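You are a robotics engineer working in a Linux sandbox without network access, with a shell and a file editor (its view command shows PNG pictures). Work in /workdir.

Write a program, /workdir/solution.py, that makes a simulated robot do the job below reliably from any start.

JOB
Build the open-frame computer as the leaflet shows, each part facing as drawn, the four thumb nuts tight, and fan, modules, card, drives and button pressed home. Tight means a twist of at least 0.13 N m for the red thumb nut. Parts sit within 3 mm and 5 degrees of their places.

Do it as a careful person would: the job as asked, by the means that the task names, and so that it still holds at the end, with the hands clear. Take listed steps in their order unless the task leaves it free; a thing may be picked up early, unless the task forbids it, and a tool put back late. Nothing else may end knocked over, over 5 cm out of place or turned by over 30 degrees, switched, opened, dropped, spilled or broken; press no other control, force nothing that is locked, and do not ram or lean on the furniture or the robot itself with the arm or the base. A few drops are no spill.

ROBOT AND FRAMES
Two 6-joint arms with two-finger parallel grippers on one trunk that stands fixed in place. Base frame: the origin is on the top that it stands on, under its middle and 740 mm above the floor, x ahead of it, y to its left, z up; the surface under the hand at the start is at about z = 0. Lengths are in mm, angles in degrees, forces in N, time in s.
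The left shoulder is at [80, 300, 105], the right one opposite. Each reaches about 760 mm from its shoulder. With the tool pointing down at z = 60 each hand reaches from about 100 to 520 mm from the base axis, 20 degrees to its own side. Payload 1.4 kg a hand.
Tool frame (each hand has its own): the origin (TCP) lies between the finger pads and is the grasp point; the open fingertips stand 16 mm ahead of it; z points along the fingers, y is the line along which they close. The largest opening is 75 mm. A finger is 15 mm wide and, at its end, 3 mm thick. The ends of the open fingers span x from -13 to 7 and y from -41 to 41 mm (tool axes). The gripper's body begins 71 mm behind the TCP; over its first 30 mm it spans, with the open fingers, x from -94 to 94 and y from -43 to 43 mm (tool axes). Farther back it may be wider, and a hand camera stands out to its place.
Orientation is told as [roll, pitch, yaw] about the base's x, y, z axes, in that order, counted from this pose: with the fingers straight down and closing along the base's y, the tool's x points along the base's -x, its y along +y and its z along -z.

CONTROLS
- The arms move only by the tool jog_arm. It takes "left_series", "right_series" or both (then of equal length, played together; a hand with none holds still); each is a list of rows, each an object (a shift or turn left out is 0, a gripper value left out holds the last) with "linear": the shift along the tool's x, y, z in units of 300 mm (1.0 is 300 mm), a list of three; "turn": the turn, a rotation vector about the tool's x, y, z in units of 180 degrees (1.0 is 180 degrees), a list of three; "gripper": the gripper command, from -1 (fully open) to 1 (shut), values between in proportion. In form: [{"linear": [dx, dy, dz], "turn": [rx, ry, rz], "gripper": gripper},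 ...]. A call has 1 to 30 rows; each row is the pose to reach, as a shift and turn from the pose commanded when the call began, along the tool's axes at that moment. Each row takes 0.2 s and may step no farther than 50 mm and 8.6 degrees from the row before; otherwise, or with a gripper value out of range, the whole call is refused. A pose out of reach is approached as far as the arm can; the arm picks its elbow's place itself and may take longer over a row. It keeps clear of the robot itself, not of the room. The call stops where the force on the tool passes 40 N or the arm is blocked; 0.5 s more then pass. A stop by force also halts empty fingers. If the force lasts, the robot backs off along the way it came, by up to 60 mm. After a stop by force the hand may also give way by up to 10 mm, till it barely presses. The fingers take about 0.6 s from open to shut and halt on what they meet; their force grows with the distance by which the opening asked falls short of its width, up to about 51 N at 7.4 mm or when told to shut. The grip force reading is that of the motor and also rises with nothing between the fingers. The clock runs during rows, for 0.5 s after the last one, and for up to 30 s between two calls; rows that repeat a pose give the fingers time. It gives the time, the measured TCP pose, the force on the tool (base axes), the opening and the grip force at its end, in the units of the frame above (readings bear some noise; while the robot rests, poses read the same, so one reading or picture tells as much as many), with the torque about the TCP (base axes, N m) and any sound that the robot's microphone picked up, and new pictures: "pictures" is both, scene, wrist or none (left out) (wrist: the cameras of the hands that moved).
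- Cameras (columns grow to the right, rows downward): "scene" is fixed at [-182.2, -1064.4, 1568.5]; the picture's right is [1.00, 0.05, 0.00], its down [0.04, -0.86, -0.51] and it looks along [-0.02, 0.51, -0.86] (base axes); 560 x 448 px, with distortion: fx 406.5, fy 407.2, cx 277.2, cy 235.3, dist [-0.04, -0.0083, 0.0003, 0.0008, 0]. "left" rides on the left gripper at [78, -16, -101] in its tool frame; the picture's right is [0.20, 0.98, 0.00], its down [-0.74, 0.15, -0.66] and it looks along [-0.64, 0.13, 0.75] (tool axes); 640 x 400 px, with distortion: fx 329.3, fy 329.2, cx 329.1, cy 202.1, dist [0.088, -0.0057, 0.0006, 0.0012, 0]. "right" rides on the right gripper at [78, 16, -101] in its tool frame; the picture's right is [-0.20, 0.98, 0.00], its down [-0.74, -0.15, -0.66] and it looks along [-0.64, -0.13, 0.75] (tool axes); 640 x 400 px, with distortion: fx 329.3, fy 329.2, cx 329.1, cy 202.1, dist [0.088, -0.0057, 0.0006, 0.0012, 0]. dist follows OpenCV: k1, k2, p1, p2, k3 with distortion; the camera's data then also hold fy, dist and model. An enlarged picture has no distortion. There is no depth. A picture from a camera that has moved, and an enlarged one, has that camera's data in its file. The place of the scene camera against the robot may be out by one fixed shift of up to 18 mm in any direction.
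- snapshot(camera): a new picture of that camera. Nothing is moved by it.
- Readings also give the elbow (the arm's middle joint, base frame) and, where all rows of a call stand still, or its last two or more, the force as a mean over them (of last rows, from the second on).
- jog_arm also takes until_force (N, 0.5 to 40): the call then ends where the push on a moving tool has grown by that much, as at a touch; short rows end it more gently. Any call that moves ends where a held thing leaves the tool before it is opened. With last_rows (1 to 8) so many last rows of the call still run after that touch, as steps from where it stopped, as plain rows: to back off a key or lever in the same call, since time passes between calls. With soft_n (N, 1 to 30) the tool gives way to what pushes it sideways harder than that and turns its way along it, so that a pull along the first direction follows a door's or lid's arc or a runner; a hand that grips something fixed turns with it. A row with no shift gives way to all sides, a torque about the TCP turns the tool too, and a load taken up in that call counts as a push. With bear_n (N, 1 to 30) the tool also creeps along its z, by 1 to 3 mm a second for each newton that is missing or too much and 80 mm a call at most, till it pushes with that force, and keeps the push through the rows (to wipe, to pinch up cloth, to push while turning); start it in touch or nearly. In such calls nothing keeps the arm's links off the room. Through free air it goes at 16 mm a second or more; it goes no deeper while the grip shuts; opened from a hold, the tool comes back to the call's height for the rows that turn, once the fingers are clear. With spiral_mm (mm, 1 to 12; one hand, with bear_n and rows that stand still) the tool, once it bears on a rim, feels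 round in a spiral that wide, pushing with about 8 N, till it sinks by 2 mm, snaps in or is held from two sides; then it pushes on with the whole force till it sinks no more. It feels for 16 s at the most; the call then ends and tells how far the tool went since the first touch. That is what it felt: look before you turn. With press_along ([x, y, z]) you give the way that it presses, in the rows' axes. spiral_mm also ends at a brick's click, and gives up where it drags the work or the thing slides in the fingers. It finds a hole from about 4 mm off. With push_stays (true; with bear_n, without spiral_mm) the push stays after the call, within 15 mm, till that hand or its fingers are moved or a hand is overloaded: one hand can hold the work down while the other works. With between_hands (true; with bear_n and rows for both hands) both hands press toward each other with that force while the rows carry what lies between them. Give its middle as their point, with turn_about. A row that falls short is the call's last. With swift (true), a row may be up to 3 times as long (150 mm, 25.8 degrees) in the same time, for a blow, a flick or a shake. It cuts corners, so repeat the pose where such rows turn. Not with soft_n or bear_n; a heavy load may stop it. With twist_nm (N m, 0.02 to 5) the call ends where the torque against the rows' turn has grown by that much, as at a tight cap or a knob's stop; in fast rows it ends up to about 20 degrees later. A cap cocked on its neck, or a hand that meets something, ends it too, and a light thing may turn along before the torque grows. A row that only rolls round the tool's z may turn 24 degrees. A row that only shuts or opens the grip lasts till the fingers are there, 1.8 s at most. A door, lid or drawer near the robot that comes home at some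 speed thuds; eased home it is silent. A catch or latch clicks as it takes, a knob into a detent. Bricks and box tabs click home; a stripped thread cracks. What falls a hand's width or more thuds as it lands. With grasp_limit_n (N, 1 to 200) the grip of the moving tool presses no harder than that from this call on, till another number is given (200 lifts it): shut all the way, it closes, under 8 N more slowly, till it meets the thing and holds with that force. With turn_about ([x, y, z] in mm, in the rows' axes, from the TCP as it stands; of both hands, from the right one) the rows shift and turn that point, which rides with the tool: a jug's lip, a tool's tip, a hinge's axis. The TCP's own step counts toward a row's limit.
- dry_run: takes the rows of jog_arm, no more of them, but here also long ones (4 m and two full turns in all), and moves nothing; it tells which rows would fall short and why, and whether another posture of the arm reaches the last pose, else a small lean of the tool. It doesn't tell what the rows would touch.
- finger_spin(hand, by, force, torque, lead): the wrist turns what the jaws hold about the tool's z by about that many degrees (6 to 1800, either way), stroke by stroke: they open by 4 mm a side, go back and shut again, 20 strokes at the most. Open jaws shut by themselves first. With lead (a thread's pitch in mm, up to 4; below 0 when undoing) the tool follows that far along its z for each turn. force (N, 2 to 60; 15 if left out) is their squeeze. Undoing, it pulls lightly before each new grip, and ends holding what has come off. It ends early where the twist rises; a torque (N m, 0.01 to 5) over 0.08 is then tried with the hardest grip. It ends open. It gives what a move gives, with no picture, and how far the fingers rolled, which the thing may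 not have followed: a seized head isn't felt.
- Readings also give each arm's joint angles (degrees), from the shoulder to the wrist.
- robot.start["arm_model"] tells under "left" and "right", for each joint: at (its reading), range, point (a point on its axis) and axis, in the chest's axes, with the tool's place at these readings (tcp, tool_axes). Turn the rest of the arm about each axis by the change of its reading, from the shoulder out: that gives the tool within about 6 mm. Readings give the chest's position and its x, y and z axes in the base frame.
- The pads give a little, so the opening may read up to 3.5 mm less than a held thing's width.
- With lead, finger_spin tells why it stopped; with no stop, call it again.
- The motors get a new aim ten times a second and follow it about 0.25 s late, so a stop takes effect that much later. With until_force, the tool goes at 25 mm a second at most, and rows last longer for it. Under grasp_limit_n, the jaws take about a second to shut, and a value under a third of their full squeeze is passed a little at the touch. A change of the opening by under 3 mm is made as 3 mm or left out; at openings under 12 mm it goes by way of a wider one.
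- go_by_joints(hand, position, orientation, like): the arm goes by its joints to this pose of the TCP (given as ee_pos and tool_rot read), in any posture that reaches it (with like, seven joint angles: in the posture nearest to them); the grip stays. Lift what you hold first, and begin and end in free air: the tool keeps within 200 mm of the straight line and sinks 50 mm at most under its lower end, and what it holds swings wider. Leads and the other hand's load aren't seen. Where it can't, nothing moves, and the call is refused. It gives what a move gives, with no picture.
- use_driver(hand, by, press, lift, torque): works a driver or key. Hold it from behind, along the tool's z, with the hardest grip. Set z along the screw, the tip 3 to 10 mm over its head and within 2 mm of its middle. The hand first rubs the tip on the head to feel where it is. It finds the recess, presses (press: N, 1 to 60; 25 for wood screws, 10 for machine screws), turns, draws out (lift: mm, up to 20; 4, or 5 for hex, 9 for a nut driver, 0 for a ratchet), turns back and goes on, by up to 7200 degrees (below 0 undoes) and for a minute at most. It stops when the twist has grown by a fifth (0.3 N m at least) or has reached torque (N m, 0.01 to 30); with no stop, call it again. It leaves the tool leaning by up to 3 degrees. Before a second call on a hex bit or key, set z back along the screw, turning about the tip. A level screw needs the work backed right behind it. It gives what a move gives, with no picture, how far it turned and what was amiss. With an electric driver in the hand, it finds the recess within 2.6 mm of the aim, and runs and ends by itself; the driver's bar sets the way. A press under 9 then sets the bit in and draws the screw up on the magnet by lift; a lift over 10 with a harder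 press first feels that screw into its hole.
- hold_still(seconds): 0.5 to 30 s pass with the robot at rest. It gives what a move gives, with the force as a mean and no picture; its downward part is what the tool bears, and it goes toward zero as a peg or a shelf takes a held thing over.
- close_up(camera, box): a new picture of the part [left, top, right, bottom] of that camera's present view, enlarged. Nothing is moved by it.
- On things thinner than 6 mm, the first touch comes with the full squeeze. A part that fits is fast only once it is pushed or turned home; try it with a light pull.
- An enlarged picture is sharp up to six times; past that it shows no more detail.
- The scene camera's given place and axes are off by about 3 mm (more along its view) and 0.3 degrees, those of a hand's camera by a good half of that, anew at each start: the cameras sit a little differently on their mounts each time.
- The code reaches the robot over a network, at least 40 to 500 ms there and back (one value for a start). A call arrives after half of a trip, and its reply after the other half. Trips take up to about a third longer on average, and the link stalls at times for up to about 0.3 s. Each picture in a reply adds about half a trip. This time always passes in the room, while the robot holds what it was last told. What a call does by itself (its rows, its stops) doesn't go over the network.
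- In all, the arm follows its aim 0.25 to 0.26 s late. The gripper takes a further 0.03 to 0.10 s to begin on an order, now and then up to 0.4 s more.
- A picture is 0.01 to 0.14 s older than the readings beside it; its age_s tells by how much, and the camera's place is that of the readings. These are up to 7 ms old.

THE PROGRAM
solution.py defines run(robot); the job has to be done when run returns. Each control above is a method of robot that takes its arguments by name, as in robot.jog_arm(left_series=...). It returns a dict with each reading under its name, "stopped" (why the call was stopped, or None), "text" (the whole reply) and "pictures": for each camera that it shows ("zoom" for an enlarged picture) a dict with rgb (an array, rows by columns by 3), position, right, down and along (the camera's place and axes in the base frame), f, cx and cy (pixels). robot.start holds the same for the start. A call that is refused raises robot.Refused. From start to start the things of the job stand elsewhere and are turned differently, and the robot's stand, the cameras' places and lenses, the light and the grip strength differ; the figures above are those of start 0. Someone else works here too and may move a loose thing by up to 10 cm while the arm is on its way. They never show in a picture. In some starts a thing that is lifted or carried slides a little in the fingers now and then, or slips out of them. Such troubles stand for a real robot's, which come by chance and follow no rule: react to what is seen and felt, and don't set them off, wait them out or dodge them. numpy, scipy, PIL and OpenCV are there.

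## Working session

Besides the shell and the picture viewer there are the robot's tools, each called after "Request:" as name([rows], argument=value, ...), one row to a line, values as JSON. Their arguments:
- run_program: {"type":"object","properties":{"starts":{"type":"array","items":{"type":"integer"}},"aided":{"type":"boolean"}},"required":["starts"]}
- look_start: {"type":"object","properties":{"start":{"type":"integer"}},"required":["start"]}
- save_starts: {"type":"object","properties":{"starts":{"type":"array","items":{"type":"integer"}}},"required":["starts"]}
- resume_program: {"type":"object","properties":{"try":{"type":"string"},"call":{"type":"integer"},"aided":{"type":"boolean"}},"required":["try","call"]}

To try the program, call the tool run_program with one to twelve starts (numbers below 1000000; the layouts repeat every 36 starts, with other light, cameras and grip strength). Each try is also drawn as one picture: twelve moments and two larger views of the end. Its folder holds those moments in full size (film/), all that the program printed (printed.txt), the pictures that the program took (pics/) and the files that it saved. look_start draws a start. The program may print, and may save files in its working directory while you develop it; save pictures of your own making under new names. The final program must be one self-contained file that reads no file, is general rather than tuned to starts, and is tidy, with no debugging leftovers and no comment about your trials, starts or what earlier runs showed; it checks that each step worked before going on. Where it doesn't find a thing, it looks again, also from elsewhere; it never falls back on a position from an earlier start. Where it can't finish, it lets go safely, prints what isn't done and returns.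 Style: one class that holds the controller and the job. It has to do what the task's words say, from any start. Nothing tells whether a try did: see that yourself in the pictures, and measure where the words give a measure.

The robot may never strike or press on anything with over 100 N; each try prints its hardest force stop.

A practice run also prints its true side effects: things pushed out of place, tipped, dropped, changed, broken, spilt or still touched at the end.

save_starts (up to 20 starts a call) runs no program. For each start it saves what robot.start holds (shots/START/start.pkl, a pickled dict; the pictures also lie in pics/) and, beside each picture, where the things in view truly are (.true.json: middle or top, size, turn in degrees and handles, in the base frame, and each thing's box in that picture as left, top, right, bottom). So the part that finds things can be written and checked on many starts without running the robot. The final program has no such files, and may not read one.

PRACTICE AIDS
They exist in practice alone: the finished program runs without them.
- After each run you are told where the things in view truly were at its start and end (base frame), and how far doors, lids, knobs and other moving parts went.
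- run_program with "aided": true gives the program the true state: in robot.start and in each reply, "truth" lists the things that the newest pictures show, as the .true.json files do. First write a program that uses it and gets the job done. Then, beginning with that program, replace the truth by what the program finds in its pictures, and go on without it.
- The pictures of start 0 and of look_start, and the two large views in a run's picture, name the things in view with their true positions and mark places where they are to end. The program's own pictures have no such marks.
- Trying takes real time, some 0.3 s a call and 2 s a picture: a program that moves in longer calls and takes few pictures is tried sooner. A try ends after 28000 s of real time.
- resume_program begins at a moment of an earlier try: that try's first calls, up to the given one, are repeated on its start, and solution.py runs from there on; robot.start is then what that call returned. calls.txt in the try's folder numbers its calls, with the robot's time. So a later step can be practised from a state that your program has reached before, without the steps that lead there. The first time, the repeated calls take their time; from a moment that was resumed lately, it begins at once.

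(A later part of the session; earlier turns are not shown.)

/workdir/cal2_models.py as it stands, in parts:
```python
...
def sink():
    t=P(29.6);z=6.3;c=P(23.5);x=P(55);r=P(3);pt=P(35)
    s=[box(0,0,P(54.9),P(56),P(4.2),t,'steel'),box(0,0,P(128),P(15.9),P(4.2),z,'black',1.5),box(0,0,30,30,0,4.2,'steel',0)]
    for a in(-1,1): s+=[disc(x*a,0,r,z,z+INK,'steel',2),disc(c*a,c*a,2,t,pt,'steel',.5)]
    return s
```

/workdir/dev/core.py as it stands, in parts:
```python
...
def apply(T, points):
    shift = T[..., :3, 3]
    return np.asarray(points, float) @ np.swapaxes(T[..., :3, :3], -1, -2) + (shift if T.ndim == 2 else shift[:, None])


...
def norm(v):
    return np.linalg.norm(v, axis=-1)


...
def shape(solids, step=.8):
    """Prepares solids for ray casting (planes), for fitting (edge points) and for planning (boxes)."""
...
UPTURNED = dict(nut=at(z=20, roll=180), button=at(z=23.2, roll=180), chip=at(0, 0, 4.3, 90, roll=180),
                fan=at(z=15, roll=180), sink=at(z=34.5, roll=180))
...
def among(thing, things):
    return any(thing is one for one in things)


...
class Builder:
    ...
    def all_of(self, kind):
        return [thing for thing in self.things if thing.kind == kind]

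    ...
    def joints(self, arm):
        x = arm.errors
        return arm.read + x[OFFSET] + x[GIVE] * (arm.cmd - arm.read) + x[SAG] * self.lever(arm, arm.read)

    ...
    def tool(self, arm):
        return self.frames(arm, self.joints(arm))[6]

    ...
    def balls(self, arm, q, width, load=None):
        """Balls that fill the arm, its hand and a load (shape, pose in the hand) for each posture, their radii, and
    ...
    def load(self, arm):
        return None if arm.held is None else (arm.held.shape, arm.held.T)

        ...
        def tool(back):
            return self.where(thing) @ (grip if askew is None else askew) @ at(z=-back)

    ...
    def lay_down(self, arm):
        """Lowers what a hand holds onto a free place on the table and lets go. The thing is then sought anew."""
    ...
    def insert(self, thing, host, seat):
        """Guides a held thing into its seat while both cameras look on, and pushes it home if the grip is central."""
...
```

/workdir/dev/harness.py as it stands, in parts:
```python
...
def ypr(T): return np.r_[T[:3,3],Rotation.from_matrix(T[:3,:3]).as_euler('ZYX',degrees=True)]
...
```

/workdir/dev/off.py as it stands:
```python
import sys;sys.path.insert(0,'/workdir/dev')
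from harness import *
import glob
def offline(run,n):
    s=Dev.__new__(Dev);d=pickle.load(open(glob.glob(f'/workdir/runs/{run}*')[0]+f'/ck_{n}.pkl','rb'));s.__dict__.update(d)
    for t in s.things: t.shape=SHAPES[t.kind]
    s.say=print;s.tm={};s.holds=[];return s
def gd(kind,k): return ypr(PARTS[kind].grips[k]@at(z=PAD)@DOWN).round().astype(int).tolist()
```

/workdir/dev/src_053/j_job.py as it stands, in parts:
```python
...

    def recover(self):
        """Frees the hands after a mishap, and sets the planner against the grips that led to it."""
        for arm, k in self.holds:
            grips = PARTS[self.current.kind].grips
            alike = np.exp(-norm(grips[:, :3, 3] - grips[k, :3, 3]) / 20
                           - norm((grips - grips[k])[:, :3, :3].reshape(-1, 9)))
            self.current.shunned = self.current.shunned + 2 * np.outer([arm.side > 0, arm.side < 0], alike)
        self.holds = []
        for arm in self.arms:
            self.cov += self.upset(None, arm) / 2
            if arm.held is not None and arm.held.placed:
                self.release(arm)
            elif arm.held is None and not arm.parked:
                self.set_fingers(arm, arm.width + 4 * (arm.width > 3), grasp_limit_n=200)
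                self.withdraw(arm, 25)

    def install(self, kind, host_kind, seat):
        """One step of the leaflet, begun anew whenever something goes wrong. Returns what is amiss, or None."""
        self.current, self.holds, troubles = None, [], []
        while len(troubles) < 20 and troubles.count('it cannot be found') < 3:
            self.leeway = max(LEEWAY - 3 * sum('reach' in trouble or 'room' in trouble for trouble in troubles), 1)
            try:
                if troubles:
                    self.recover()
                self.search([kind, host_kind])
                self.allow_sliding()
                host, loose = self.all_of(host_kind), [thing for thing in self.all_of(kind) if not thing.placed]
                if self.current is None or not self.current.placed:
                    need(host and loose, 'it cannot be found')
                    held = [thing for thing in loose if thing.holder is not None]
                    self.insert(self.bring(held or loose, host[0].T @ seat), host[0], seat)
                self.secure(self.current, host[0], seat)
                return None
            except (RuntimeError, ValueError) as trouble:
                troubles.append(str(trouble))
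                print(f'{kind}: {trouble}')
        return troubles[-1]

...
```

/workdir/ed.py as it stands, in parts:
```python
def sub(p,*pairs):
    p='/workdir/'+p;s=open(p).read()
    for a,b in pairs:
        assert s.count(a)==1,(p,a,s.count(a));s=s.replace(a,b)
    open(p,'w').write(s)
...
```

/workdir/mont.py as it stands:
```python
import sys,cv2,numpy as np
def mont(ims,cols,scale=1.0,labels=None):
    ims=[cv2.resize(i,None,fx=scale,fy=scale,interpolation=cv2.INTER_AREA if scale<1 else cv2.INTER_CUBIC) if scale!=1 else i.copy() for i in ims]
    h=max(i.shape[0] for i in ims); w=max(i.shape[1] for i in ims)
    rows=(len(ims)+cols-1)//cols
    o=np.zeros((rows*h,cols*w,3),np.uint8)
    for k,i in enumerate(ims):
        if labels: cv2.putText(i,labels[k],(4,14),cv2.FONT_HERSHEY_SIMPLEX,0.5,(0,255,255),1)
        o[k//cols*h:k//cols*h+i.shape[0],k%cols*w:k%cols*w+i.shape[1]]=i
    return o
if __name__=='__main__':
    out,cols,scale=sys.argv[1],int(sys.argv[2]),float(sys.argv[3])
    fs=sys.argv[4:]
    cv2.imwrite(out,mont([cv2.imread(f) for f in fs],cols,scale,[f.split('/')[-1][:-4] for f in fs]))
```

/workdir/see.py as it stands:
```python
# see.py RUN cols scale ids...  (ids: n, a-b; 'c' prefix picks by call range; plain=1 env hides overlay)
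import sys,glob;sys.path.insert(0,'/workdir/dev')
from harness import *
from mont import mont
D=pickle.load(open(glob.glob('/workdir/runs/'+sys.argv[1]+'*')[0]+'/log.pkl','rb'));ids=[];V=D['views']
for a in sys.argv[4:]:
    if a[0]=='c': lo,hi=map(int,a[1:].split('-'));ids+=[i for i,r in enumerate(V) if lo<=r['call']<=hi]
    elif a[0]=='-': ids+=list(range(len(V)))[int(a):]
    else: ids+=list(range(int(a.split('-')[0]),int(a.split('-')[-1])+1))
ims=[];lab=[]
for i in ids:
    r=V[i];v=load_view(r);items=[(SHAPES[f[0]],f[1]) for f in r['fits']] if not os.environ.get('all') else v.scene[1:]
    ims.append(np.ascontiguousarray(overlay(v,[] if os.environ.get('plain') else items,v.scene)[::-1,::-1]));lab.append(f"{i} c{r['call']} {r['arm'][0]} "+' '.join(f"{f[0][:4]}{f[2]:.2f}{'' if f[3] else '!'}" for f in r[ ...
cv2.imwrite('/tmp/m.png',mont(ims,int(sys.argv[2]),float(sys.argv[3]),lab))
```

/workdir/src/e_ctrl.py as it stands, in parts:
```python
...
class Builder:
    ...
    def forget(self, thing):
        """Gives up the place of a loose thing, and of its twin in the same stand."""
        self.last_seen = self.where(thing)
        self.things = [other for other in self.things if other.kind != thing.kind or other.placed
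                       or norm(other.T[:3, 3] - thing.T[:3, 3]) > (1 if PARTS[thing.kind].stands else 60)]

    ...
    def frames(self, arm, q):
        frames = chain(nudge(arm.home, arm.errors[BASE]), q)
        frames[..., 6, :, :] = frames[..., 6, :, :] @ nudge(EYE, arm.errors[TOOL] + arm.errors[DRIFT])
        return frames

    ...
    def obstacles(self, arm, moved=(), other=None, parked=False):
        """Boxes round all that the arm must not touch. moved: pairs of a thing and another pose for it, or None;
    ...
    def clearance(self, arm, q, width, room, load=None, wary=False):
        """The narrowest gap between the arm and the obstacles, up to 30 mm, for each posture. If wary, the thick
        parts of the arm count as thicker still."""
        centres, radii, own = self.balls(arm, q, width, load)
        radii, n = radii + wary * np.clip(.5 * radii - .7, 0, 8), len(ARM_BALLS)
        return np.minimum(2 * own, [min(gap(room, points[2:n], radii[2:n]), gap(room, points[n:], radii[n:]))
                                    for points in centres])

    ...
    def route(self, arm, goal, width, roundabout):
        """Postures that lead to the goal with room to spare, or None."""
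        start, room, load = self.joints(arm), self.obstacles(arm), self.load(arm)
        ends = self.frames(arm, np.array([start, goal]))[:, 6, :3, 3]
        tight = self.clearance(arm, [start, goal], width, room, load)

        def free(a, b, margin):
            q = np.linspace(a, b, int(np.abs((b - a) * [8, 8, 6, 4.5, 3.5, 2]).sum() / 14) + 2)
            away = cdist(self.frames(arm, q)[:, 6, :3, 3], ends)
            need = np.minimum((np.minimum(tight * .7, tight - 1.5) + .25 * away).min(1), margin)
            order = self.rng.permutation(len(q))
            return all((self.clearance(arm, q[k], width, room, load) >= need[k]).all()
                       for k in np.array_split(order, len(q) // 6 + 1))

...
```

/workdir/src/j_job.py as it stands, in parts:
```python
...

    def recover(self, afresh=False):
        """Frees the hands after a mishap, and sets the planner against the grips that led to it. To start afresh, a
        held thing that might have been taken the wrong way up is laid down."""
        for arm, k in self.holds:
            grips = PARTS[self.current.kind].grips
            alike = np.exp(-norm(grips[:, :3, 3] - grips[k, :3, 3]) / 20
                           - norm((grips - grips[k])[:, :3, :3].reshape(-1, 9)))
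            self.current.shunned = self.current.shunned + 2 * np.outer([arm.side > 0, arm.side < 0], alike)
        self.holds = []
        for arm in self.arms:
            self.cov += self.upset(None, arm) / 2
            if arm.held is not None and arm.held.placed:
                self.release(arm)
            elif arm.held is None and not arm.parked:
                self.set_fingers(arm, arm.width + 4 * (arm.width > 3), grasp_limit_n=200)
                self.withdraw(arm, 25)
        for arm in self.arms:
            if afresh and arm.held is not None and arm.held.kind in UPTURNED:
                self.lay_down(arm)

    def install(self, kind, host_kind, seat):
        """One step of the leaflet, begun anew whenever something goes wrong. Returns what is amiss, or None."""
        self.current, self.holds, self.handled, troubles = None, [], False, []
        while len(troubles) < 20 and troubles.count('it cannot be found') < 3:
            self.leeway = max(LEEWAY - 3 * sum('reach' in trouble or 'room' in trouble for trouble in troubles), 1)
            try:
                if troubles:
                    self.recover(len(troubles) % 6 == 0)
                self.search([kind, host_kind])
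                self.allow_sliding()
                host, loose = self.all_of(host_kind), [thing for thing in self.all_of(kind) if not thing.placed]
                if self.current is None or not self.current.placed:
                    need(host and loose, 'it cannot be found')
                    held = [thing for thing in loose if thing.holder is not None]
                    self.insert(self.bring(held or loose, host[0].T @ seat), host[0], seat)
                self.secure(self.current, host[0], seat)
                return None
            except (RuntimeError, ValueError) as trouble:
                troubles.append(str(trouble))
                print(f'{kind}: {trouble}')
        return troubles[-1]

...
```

View /tmp/m.png

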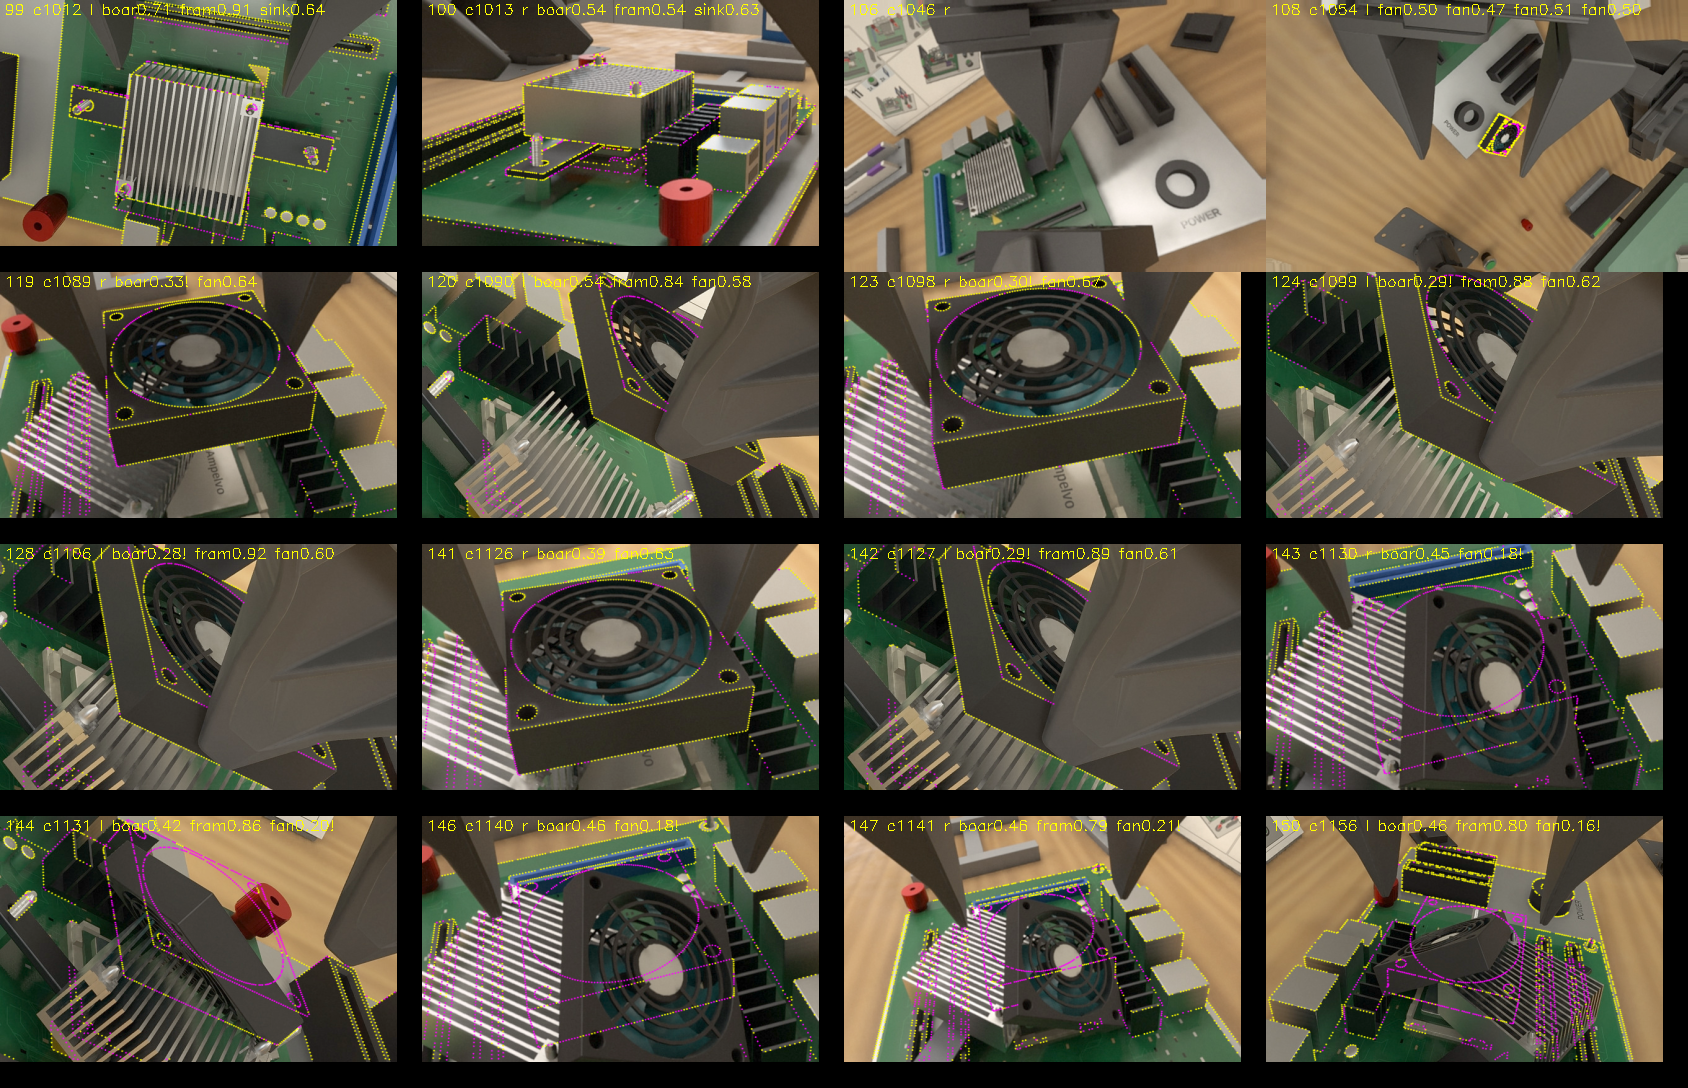

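```bash
cd /workdir && cat > /tmp/t7.py <<'EOF'
import sys,warnings;sys.path.insert(0,'/workdir/dev');warnings.simplefilter('ignore')
from off import *
s=offline('057_start126',1013);D=pickle.load(open('runs/057_start126/log.pkl','rb'));sink=s.all_of('sink')[0]
print(ypr(sink.T).round())
s.things=[sink]
last=None
for c in D['calls']:
    if 1010<=c['n']<=1047:
        o=[]
        for arm,a in zip(s.arms,c['arms']):
            arm.read,arm.cmd,arm.width=a['read'],a['cmd'],a['w']
        for arm,a in zip(s.arms,c['arms']):
            ce,ra,_=s.balls(arm,s.joints(arm),arm.width);B=sink.T@sink.shape.box_poses
            g=min((norm(np.maximum(np.abs(apply(inv(T),ce[0]))-h,0))-ra).min() for T,h in zip(B,sink.shape.box_halves))
            o.append(f"{arm.name[0]} {ypr(s.tool(arm)@DOWN).round().astype(int).tolist()} gap {g:.0f} F {a['F']} w{a['w']}")
        print(c['n'],c['control'][:5],*o)
for i in range(100,108):
    r=D['views'][i];print(i,r['call'],[(t['centre'],t['yaw']) for t in r['truth'] or [] if t['name']=='heat sink'])
EOF
python /tmp/t7.py | cut -c1-200
```

```text
[305.  -9.  42.  89.   0.  -0.]
1010 jog_a l [286, -9, 65, 180, 50, 0] gap 3 F [0.3, -0.8, 0.9] w61.5 r [430, -136, 110, 116, -37, -14] gap 129 F [0.8, 0.3, 0.2] w0.0
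1011 jog_a l [256, -6, 87, 180, 50, 0] gap 11 F [1.0, 1.6, 0.0] w61.5 r [430, -136, 110, 116, -37, -14] gap 129 F [0.0, -0.3, 1.0] w0.0
1014 go_by l [256, -6, 87, 180, 50, 0] gap 11 F [0.6, 1.6, -1.2] w61.5 r [430, -137, 110, 115, -37, -14] gap 130 F [0.5, 0.3, 0.5] w0.0
1016 jog_a l [256, -7, 88, 180, 50, 0] gap 11 F [0.0, 0.4, 0.3] w61.5 r [218, -466, 242, -43, -25, 1] gap 294 F [2.1, -1.3, 1.2] w0.0
1017 jog_a l [256, -7, 88, 180, 50, 0] gap 11 F [0.3, 1.0, -0.1] w61.5 r [214, -466, 242, -45, -25, 1] gap 294 F [0.0, 0.1, -0.3] w0.0
1018 go_by l [256, -7, 88, 180, 50, 0] gap 11 F [0.9, 0.8, -0.7] w61.5 r [214, -466, 242, -45, -25, 1] gap 294 F [-0.2, -0.3, -1.3] w0.0
1020 jog_a l [498, 274, 91, -27, -10, 17] gap 229 F [-7.4, 2.4, -1.2] w61.5 r [214, -466, 242, -45, -25, 1] gap 294 F [0.9, -0.2, -0.7] w0.0
1021 jog_a l [515, 391, 55, 20, -15, 0] gap 284 F [0.5, -0.3, -0.1] w61.5 r [214, -466, 242, -45, -25, 1] gap 294 F [0.2, -0.4, -0.1] w0.0
1022 jog_a l [515, 391, 55, 20, -15, 0] gap 284 F [-3.5, -0.2, -0.9] w71.4 r [214, -466, 242, -45, -25, 1] gap 294 F [-0.3, -0.2, 0.1] w0.0
1025 jog_a l [521, 393, 39, 20, -15, 0] gap 283 F [-1.9, 0.2, 0.1] w71.4 r [214, -466, 242, -45, -25, 1] gap 294 F [-0.3, 0.1, -0.6] w0.0
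1027 jog_a l [527, 395, 18, 20, -15, 0] gap 282 F [-3.5, -2.0, -0.8] w71.4 r [214, -466, 242, -45, -25, 1] gap 294 F [0.1, -0.3, -0.3] w0.0
1029 jog_a l [527, 396, 18, 19, -15, 1] gap 281 F [-0.5, -0.6, 0.8] w71.4 r [214, -466, 242, -45, -25, 1] gap 294 F [0.0, 0.3, -0.5] w0.0
1030 jog_a l [527, 396, 18, 19, -15, 1] gap 281 F [-0.1, 0.3, -0.7] w71.4 r [214, -466, 243, -45, -25, 1] gap 294 F [0.0, -0.5, -0.4] w0.0
1031 jog_a l [528, 396, 18, 19, -15, 1] gap 281 F [1.8, 1.1, 0.5] w54.8 r [214, -466, 243, -45, -25, 1] gap 294 F [-0.3, 0.4, -0.3] w0.0
1032 jog_a l [528, 396, 36, 19, -15, 1] gap 282 F [-2.1, -1.0, -0.8] w54.8 r [214, -466, 243, -45, -25, 1] gap 294 F [-0.8, 0.2, -0.1] w0.0
1034 go_by l [528, 396, 36, 19, -15, 1] gap 282 F [-1.2, 0.0, -1.3] w54.8 r [214, -466, 243, -45, -25, 1] gap 294 F [0.2, 0.6, 0.3] w0.0
1036 jog_a l [631, 160, 348, 101, -44, -85] gap 281 F [5.3, -3.0, 2.3] w54.8 r [214, -466, 243, -45, -25, 1] gap 294 F [-1.0, -0.4, 0.8] w0.0
1037 jog_a l [269, -88, 141, 82, 15, -90] gap 37 F [0.0, 0.9, 0.1] w54.8 r [214, -466, 243, -45, -25, 1] gap 294 F [0.1, -0.7, -0.9] w0.0
1038 jog_a l [269, -88, 141, 82, 15, -90] gap 34 F [-0.2, -0.1, -0.9] w75.0 r [214, -466, 243, -45, -25, 1] gap 294 F [0.0, -0.7, -0.2] w0.0
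1039 jog_a l [231, -84, 140, 82, 15, -90] gap 64 F [0.2, -1.3, -0.6] w75.0 r [214, -466, 243, -45, -25, 1] gap 294 F [0.3, -0.6, 0.0] w0.0
1040 jog_a l [231, -84, 140, 82, 15, -90] gap 66 F [-0.2, -0.5, 0.6] w54.8 r [214, -466, 243, -45, -25, 1] gap 294 F [0.8, -0.2, 0.4] w0.0
1041 jog_a l [230, -84, 140, 82, 15, -90] gap 66 F [0.3, -0.5, -1.3] w58.8 r [214, -466, 243, -45, -25, 1] gap 294 F [-0.1, -0.1, 0.1] w0.0
1042 jog_a l [207, -80, 138, 83, 14, -90] gap 80 F [0.1, 0.6, -0.5] w58.8 r [214, -466, 243, -45, -25, 1] gap 294 F [0.0, 0.0, -0.9] w0.0
1043 go_by l [207, -80, 138, 83, 14, -90] gap 80 F [-0.2, 0.0, -0.3] w58.8 r [214, -466, 243, -45, -25, 1] gap 294 F [0.0, -0.5, 0.1] w0.0
1045 jog_a l [207, -80, 138, 83, 14, -90] gap 80 F [0.0, 0.8, -0.7] w58.8 r [271, -85, 132, -3, 11, 27] gap 62 F [-0.2, 0.0, -0.6] w0.0
1047 go_by l [207, -80, 138, 82, 14, -90] gap 80 F [0.1, -0.1, -0.2] w58.8 r [271, -85, 132, -3, 11, 27] gap 62 F [-1.3, 0.2, -1.1] w0.0
100 1013 [([320.0, -15.0, 59.0], 88.0)]
101 1023 [([320.0, -15.0, 59.0], 88.0)]
102 1024 [([320.0, -15.0, 59.0], 88.0)]
103 1026 [([320.0, -15.0, 59.0], 88.0)]
104 1028 [([320.0, -15.0, 59.0], 88.0)]
105 1033 [([320.0, -15.0, 59.0], 88.0)]
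106 1046 [([320.0, -15.0, 59.0], 88.0)]
107 1050 [([320.0, -15.0, 59.0], 88.0)]
```

```bash
cd /workdir && sed -i "s/1010<=c\['n'\]<=1047/1047<=c['n']<=1090/; s/range(100,108)/range(107,121)/" /tmp/t7.py && python /tmp/t7.py | cut -c1-200
```

```text
[305.  -9.  42.  89.   0.  -0.]
1047 go_by l [207, -80, 138, 82, 14, -90] gap 80 F [0.1, -0.1, -0.2] w58.8 r [271, -85, 132, -3, 11, 27] gap 62 F [-1.3, 0.2, -1.1] w0.0
1049 jog_a l [207, -80, 138, 82, 14, -90] gap 80 F [0.3, 0.1, -0.2] w58.8 r [342, -124, 139, -79, 19, 6] gap 92 F [-0.1, 1.4, -0.6] w0.0
1051 go_by l [207, -80, 138, 82, 14, -90] gap 81 F [0.3, -0.2, -0.1] w58.8 r [342, -124, 139, -79, 19, 6] gap 92 F [-0.9, 1.3, -0.3] w0.0
1053 jog_a l [204, -78, 186, 1, 45, -53] gap 51 F [-3.3, -3.5, 2.4] w58.8 r [342, -125, 139, -79, 19, 6] gap 93 F [-0.4, 0.2, 0.0] w0.0
1055 go_by l [204, -78, 186, 1, 45, -53] gap 51 F [-2.8, -4.7, 2.4] w58.8 r [342, -124, 139, -79, 19, 6] gap 93 F [0.9, 0.7, 0.9] w0.0
1057 jog_a l [204, -78, 186, 1, 45, -53] gap 51 F [-3.0, -3.8, 2.9] w58.8 r [333, -245, 119, -44, 40, 45] gap 171 F [-0.1, 0.8, -1.0] w0.0
1061 go_by l [204, -77, 185, 1, 45, -53] gap 51 F [-4.0, -4.2, 1.5] w58.8 r [333, -245, 119, -44, 40, 45] gap 171 F [0.6, 1.1, 0.4] w0.0
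1063 jog_a l [225, 468, 239, 44, -24, -1] gap 302 F [1.0, 0.2, -1.5] w58.8 r [333, -245, 119, -44, 39, 45] gap 171 F [0.9, 0.8, -0.1] w0.0
1064 jog_a l [224, 468, 240, 44, -25, 0] gap 302 F [0.1, -0.7, 0.7] w58.8 r [333, -245, 119, -44, 39, 45] gap 171 F [-0.6, 0.2, 0.5] w0.0
1065 jog_a l [224, 468, 240, 44, -25, 0] gap 302 F [0.4, 0.5, 0.2] w0.0 r [333, -245, 119, -44, 39, 45] gap 171 F [1.2, 0.0, -0.4] w0.0
1066 go_by l [224, 468, 240, 44, -25, 0] gap 302 F [0.9, 0.6, 0.8] w0.0 r [333, -245, 119, -44, 39, 45] gap 171 F [0.1, 0.1, -0.7] w0.0
1068 jog_a l [224, 468, 240, 44, -25, 0] gap 302 F [0.4, -0.2, 0.5] w0.0 r [250, -226, 69, -69, 3, 7] gap 145 F [-0.2, 0.4, -0.1] w0.0
1069 jog_a l [224, 468, 240, 44, -25, 0] gap 302 F [1.5, -0.1, 0.7] w0.0 r [250, -225, 69, -68, 3, 7] gap 134 F [1.3, -0.1, -0.4] w71.6
1072 jog_a l [224, 468, 240, 44, -25, 0] gap 302 F [-0.1, -0.2, -0.5] w0.0 r [254, -223, 51, -69, 3, 8] gap 128 F [0.5, -0.3, -1.2] w71.6
1074 jog_a l [224, 468, 240, 44, -25, 0] gap 302 F [0.5, -0.4, -0.1] w0.0 r [256, -221, 31, -68, 3, 7] gap 113 F [-1.0, -0.1, -1.4] w71.6
1076 jog_a l [224, 468, 240, 44, -25, 0] gap 302 F [0.9, -0.4, 0.6] w0.0 r [257, -221, 31, -68, 3, 7] gap 112 F [1.7, -1.4, -0.8] w71.6
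1077 jog_a l [224, 468, 240, 44, -25, 0] gap 302 F [-0.4, 0.0, -0.2] w0.0 r [257, -221, 31, -68, 3, 7] gap 112 F [0.4, -0.9, 1.4] w54.8
1078 jog_a l [224, 468, 239, 44, -25, 0] gap 302 F [0.2, -0.1, 0.7] w0.0 r [257, -222, 48, -69, 3, 8] gap 124 F [1.3, -0.5, 1.1] w54.8
1080 go_by l [224, 468, 239, 44, -25, 0] gap 302 F [-0.5, 0.3, -0.4] w0.0 r [257, -222, 48, -69, 3, 8] gap 124 F [0.4, -0.5, -0.7] w54.8
1082 jog_a l [224, 468, 239, 44, -25, 0] gap 302 F [-0.1, 0.3, -0.3] w0.0 r [305, -22, 121, 82, -14, 1] gap 28 F [0.4, -0.4, 1.4] w54.8
1083 jog_a l [224, 468, 239, 44, -25, 0] gap 302 F [-0.3, -0.9, -0.1] w0.0 r [305, -11, 114, 88, -15, -1] gap 25 F [1.2, 0.9, -0.5] w54.8
1084 go_by l [224, 468, 239, 44, -25, 0] gap 302 F [-0.3, -0.6, 1.1] w0.0 r [305, -12, 114, 88, -15, -1] gap 25 F [0.0, 0.6, -0.2] w54.8
1086 jog_a l [214, 146, 170, 1, -18, -28] gap 156 F [-1.1, -0.2, -0.5] w0.0 r [305, -12, 114, 88, -15, -1] gap 25 F [1.3, 0.8, 0.0] w54.8
107 1050 [([320.0, -15.0, 59.0], 88.0)]
108 1054 [([303.0, 3.0, 90.0], 59.0)]
109 1058 []
110 1059 []
111 1060 []
112 1070 []
113 1071 []
114 1073 []
115 1075 []
116 1079 []
117 1087 [([288.0, -4.0, 58.0], 51.0)]
118 1088 [([288.0, -4.0, 58.0], 51.0)]
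119 1089 [([288.0, -4.0, 58.0], 51.0)]
120 1090 [([288.0, -4.0, 58.0], 51.0)]
```

```bash
cd /workdir && cat > /tmp/t8.py <<'EOF'
import sys,warnings;sys.path.insert(0,'/workdir/dev');warnings.simplefilter('ignore')
from off import *
s=offline('057_start126',1042);D=pickle.load(open('runs/057_start126/log.pkl','rb'));sink=s.all_of('sink')[0]
C={c['n']:c for c in D['calls']};arm=s.arms[0];Q=[]
for n in(1051,1053):
    a=C[n]['arms'][0];arm.read,arm.cmd,arm.width=a['read'],a['cmd'],a['w'];Q.append(s.joints(arm));print(n,a['read'],a['cmd'],a['M'])
for q in np.linspace(*Q,9):
    ce,ra,_=s.balls(arm,q,arm.width);B=sink.T@sink.shape.box_poses
    g=np.min([(norm(np.maximum(np.abs(apply(inv(T),ce[0]))-h,0))-ra) for T,h in zip(B,sink.shape.box_halves)],0);k=g.argmin();print(q.round(),g.min().round(),k,len(g),ce[0][k].round(),ra[k])
r=D['views'][108];print(r['truth']);print(ypr(r['camera']))
EOF
python /tmp/t8.py | cut -c1-1500; grep -n "^105[0-4]" runs/057_start126/calls.txt | cut -c1-300; plain=1 python see.py 057_start126 2 1.2 107 108
```

```text
1051 [ -92.87   19.53   51.51  -70.21   83.53 -111.13] [ -92.98   18.93   51.08  -68.81   83.61 -112.95] [0.04, 0.02, 0.0]
1053 [-45.47   9.85  21.43  19.89 -60.29 -90.38] [-43.87  10.36  21.79  20.98 -56.83 -90.5 ] [-0.11, 0.08, 0.03]
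[ -92.   20.   52.  -66.   84. -110.] 81.0 20 96 [216. -82. 105.] 1.9246456692913385
[ -86.   19.   48.  -54.   66. -108.] 78.0 60 96 [200. -76.  86.] 10.078533653846153
[ -80.   18.   44.  -43.   48. -105.] 57.0 76 96 [207. -56.  79.] 15.48565789473684
[ -74.   16.   40.  -32.   30. -103.] 40.0 76 96 [229. -64.  76.] 15.48565789473684
[ -69.   15.   37.  -21.   12. -100.] 23.0 85 96 [238. -47.  93.] 23.0
[-63.  14.  33.  -9.  -6. -98.] 12.0 85 96 [254. -39.  97.] 23.0
[-57.  13.  29.   2. -24. -95.] 10.0 76 96 [259. -41.  88.] 15.48565789473684
[-51.  11.  25.  13. -42. -92.] 26.0 76 96 [258. -22. 108.] 15.48565789473684
[-45.  10.  22.  24. -60. -90.] 51.0 85 96 [271.  15. 150.] 23.0
[{'name': 'open frame', 'centre': [310.0, -45.0, 23.0], 'size': [336.0, 196.0, 46.0], 'yaw': -92.0, 'tilt': 0, 'foot_top_z': [0.0, 46.0]}, {'name': 'green motherboard', 'centre': [312.0, 7.0, 48.0], 'size': [203.0, 170.0, 32.0], 'yaw': -92.0, 'tilt': 0, 'foot_top_z': [32.0, 64.0]}, {'name': 'heat sink', 'centre': [303.0, 3.0, 90.0], 'size': [128.0, 56.0, 35.0], 'yaw': 59.0, 'tilt': 36, 'foot_top_z': [34.0, 145.0]}, {'name': 'red thumb nut', 'centre': [386.0, -90.0, 44.0], 'size': [18.0, 18.0, 20.0], 'yaw': -143.0, 'tilt': 0, 'foot_top_z': [34.0, 54.0]}, {'name': 'red thumb nut', 'centre': [197.0, -429.0, 10.0], 'size': [18.0, 18.0, 20.0], 'yaw': 74.0, 'tilt': 0, 'foot_top_z': [0.0, 20.0]}, {'name': 'red thumb nut', 'centre': [536.0, -320.0, 10.0], 'size': [18.0, 18.0, 20.0], 'yaw': 28.0, 'tilt': 0, 'foot_top_z': [0.0, 20.0]}, {'name': 'heat sink fan', 'centre': [270.0, -224.0, 20.0], 'size': [56.0, 56.0, 15.0], 'yaw': 113.0, 'tilt': 20, 'foot_top_z': [0.0, 40.0]}, {'name': 'ram module', 'centre': [444.0, 238.0, 21.0], 'size': [133.0, 7.0, 34.0], 'yaw': -87.0, 'tilt': 4, 'foot_top_z': [4.0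, 38.0]}, {'name': 'ram module', 'centre': [482.0, 240.0, 21.0], 'size': [133.0, 7.0, 34.0], 'yaw': -87.0, 'tilt': 4, 'foot_top_z': [4.0, 38.0]}, {'name': 'graphics card', 'centre': [341.0, -525.0, 42.0], 'size': [18.0, 144.0, 76.0], 'yaw': -94.0, 'tilt': 2, 'foot_top_z': [4.0, 80.0]}, {'name': 'solid-state drive', 'centre': [311.0, 421.0, 54.0], 'size': [7.0, 70.0, 100.0], 'yaw': -108.0, 'ti
[ 198.66   -5.33  295.26  140.9    24.15 -158.58]
1050:1050 1680.8 s snapshot
1051:1051 1684.4 s go_by_joints
1052:1052 1684.8 s dry_run
1053:1053 1691.0 s jog_arm
1054:1054 1691.2 s snapshot
```

View /tmp/m.png

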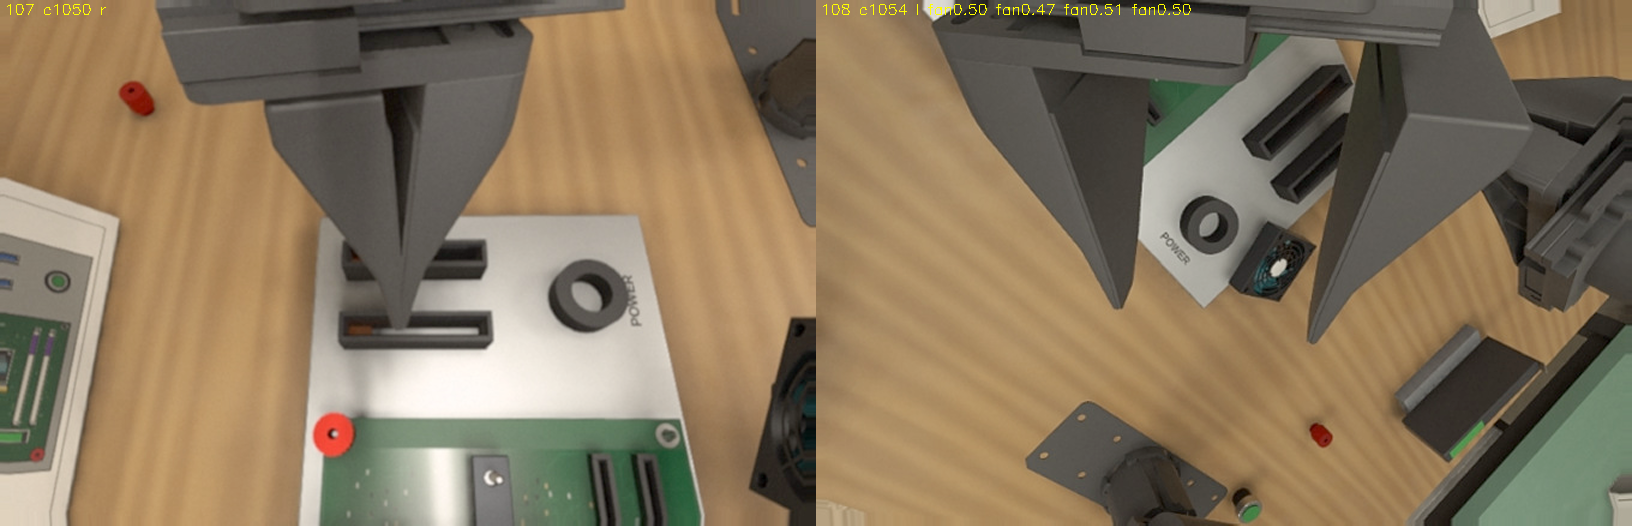

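```bash
cd /workdir && cat > /tmp/t9.py <<'EOF'
import sys,warnings;sys.path.insert(0,'/workdir/dev');warnings.simplefilter('ignore')
from off import *
s=offline('057_start126',1042);D=pickle.load(open('runs/057_start126/log.pkl','rb'))
C={c['n']:c for c in D['calls']};arm=s.arms[0];Q=[]
for n in(1053,1051):
    for ar,a in zip(s.arms,C[n]['arms']): ar.read,ar.cmd,ar.width=a['read'],a['cmd'],a['w']
    Q.append(s.joints(arm))
room=s.obstacles(arm);print(s.clearance(arm,np.linspace(Q[1],Q[0],12),arm.width,room))
for _ in range(4):
    p=s.route(arm,Q[0],arm.width,False);K=[Q[1]]+p
    print(len(p),[s.clearance(arm,np.linspace(a,b,8),arm.width,room).round().tolist() for a,b in zip(K,K[1:])])
EOF
python /tmp/t9.py; python - <<'EOF'
from ed import *
sub('src/e_ctrl.py',("        ends = self.frames(arm, np.array([start, goal]))[:, 6, :3, 3]\n","        ends = self.frames(arm, np.array([start, goal]))[:, None, 5:, :3, 3]\n"),
("""            away = cdist(self.frames(arm, q)[:, 6, :3, 3], ends)
""","""            away = (norm(self.frames(arm, q)[:, 5:, :3, 3] - ends) * [.8, 1]).max(2).T
"""))
sub('src/j_job.py',('''    def recover(self, afresh=False):
        """Frees the hands after a mishap, and sets the planner against the grips that led to it. To start afresh, a
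        held thing that might have been taken the wrong way up is laid down."""
''','''    def recover(self):
        """Frees the hands after a mishap, and sets the planner against the grips that led to it."""
'''),("""        for arm in self.arms:
            if afresh and arm.held is not None and arm.held.kind in UPTURNED:
                self.lay_down(arm)
""",'''
    def doubt(self, thing, trouble):
        """Has a thing sought anew that may be held the wrong way up, or that does not show in its seat."""
        if thing.holder is not None and thing.kind in UPTURNED:
            self.lay_down(thing.holder)
        elif thing.placed and trouble == 'it is not where it was seen':
            thing.placed = False
            self.forget(thing)
'''),("                    self.recover(len(troubles) % 6 == 0)\n","""                    self.recover()
                if len(troubles) % 5 == 0 and among(self.current, self.things):
                    self.doubt(self.current, troubles[-1])
"""))
EOF
./mk.sh; python /tmp/t9.py; cat src/i_nuts.py
```

```text
[-59.41  -9.52  29.81  21.55  18.84  17.34  13.87  11.29   9.08  16.42  24.42  30.  ]
1 [[-59.0, 21.0, 21.0, 18.0, 14.0, 9.0, 21.0, 30.0]]
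1 [[-59.0, 21.0, 21.0, 18.0, 14.0, 9.0, 21.0, 30.0]]
1 [[-59.0, 21.0, 21.0, 18.0, 14.0, 9.0, 21.0, 30.0]]
1 [[-59.0, 21.0, 21.0, 18.0, 14.0, 9.0, 21.0, 30.0]]
[-59.41  -9.52  29.81  21.55  18.84  17.34  13.87  11.29   9.08  16.42  24.42  30.  ]
1 [[-59.0, 21.0, 21.0, 18.0, 14.0, 9.0, 21.0, 30.0]]
1 [[-59.0, 21.0, 21.0, 18.0, 14.0, 9.0, 21.0, 30.0]]
1 [[-59.0, 21.0, 21.0, 18.0, 14.0, 9.0, 21.0, 30.0]]
1 [[-59.0, 21.0, 21.0, 18.0, 14.0, 9.0, 21.0, 30.0]]
    # ------------------------------------------------------------ turning nuts

    def stroke(self, arm, nut, seat):
        """The best way for an arm to turn a nut: its worth, and the tool poses of a stroke in the seat's frame."""
        room, best = self.obstacles(arm, [(nut, None)], parked=True), (0, None)
        for lean in (0, 10, -10, 20, -20, 30, -30, 35, -35, 40, -40):
            step = 6 * (1 - abs(lean) / 200)
            if best[0] < LONGEST_STROKE / 6 * step:
                tools = np.array([T for T, _, _ in grips(18, range(720, 0, -6), [(0, 0, 14.5)], [lean])])
                q, above = (self.solve(arm, at(z=z) @ seat @ tools[:60]) for z in (0, 25))
                free = np.minimum(self.slack(arm, q), self.slack(arm, above)) > 4
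                free[free] = self.clearance(arm, q[free], NUT_OPENING, room, wary=True) > .5
                for usable, run in itertools.groupby(range(120), lambda k: free[k % 60]):
                    run = list(run)
                    spare = max(len(run) - LONGEST_STROKE // 6, 0) // 2
                    run = run[spare:len(run) - spare]
                    if usable and step * len(run) > best[0]:
                        best = step * len(run), tools[run]
        return best

    def sweep(self, arm, tools, push=0., **options):
        """Takes the tool through poses, one a row, pushing down."""
        q = self.solve(arm, tools)
        directions = np.clip(np.diff(q, axis=0, prepend=[self.joints(arm)]) / .1, -1, 1)
        commands = [self.command(arm, goal, direction) + push * self.thrust(arm, goal, T[:3, 3])
                    for goal, direction, T in zip(q, directions, tools)]
        return self.drive(arm, np.clip(commands + commands[-1:], LOW, HIGH), swift=True, **options)

    def tighten(self, nut, host, seat):
        """Turns a nut down, stroke by stroke, till it is tight."""
        ways = [(self.stroke(arm, nut, self.where(host) @ seat), arm) for arm in self.arms]
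        (worth, tools), arm = max(ways, key=lambda way: way[0][0])
        need(worth > 24, 'there is no room to turn it')

        def height():
            return between(self.where(host) @ seat, nut.T)[2]

        def axis():
            return self.where(host) @ seat @ at(z=max(height(), 0))

        def check():
            self.cov[nut.states, nut.states] += spread([.1, .1, 1], .1)
            self.look(arm, self.hosts() + [nut], axis()[:3, 3], 80, nut)
            self.note('turned', arm)

        def twist():
            self.sweep(arm, axis() @ tools[:1])
            self.set_fingers(arm, 0, grasp_limit_n=38)
            done = 0
            for stop in range(4, min(13, len(tools)) * (height() < 2.2), 2):
                rows, done = tools[done + 1:stop + 1], stop
                if not self.sweep(arm, axis() @ rows, 2):
                    break
                if self.reply[arm.name + '_ft_torque'][2] > TIGHT:
                    return True
            self.sweep(arm, axis() @ tools[done:][::-2][::-1], 2)
            nut.T = nut.T @ at(z=-PITCH * (len(tools) - 1) / 60)
            return False

        self.park(self.partner(arm))
        arm.synced = False
        for count in range(int(5400 / worth)):
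            if arm.synced:
                self.sweep(arm, axis() @ tools[::2][::-1])
            else:
                need(self.travel(arm, self.solve(arm, at(z=25) @ axis() @ tools[0]), NUT_OPENING), 'no way to it')
                self.set_fingers(arm, NUT_OPENING)
                check()
                self.slide(arm, axis() @ tools[0], 5)
            if count % 3 == 0:
                check()
            tight = twist()
            self.set_fingers(arm, NUT_OPENING, grasp_limit_n=200)
            if tight or not arm.synced:
                check()
                self.withdraw(arm, 25)
            if tight:
                return
        self.withdraw(arm, 25)
        raise RuntimeError('it does not get tight')
```

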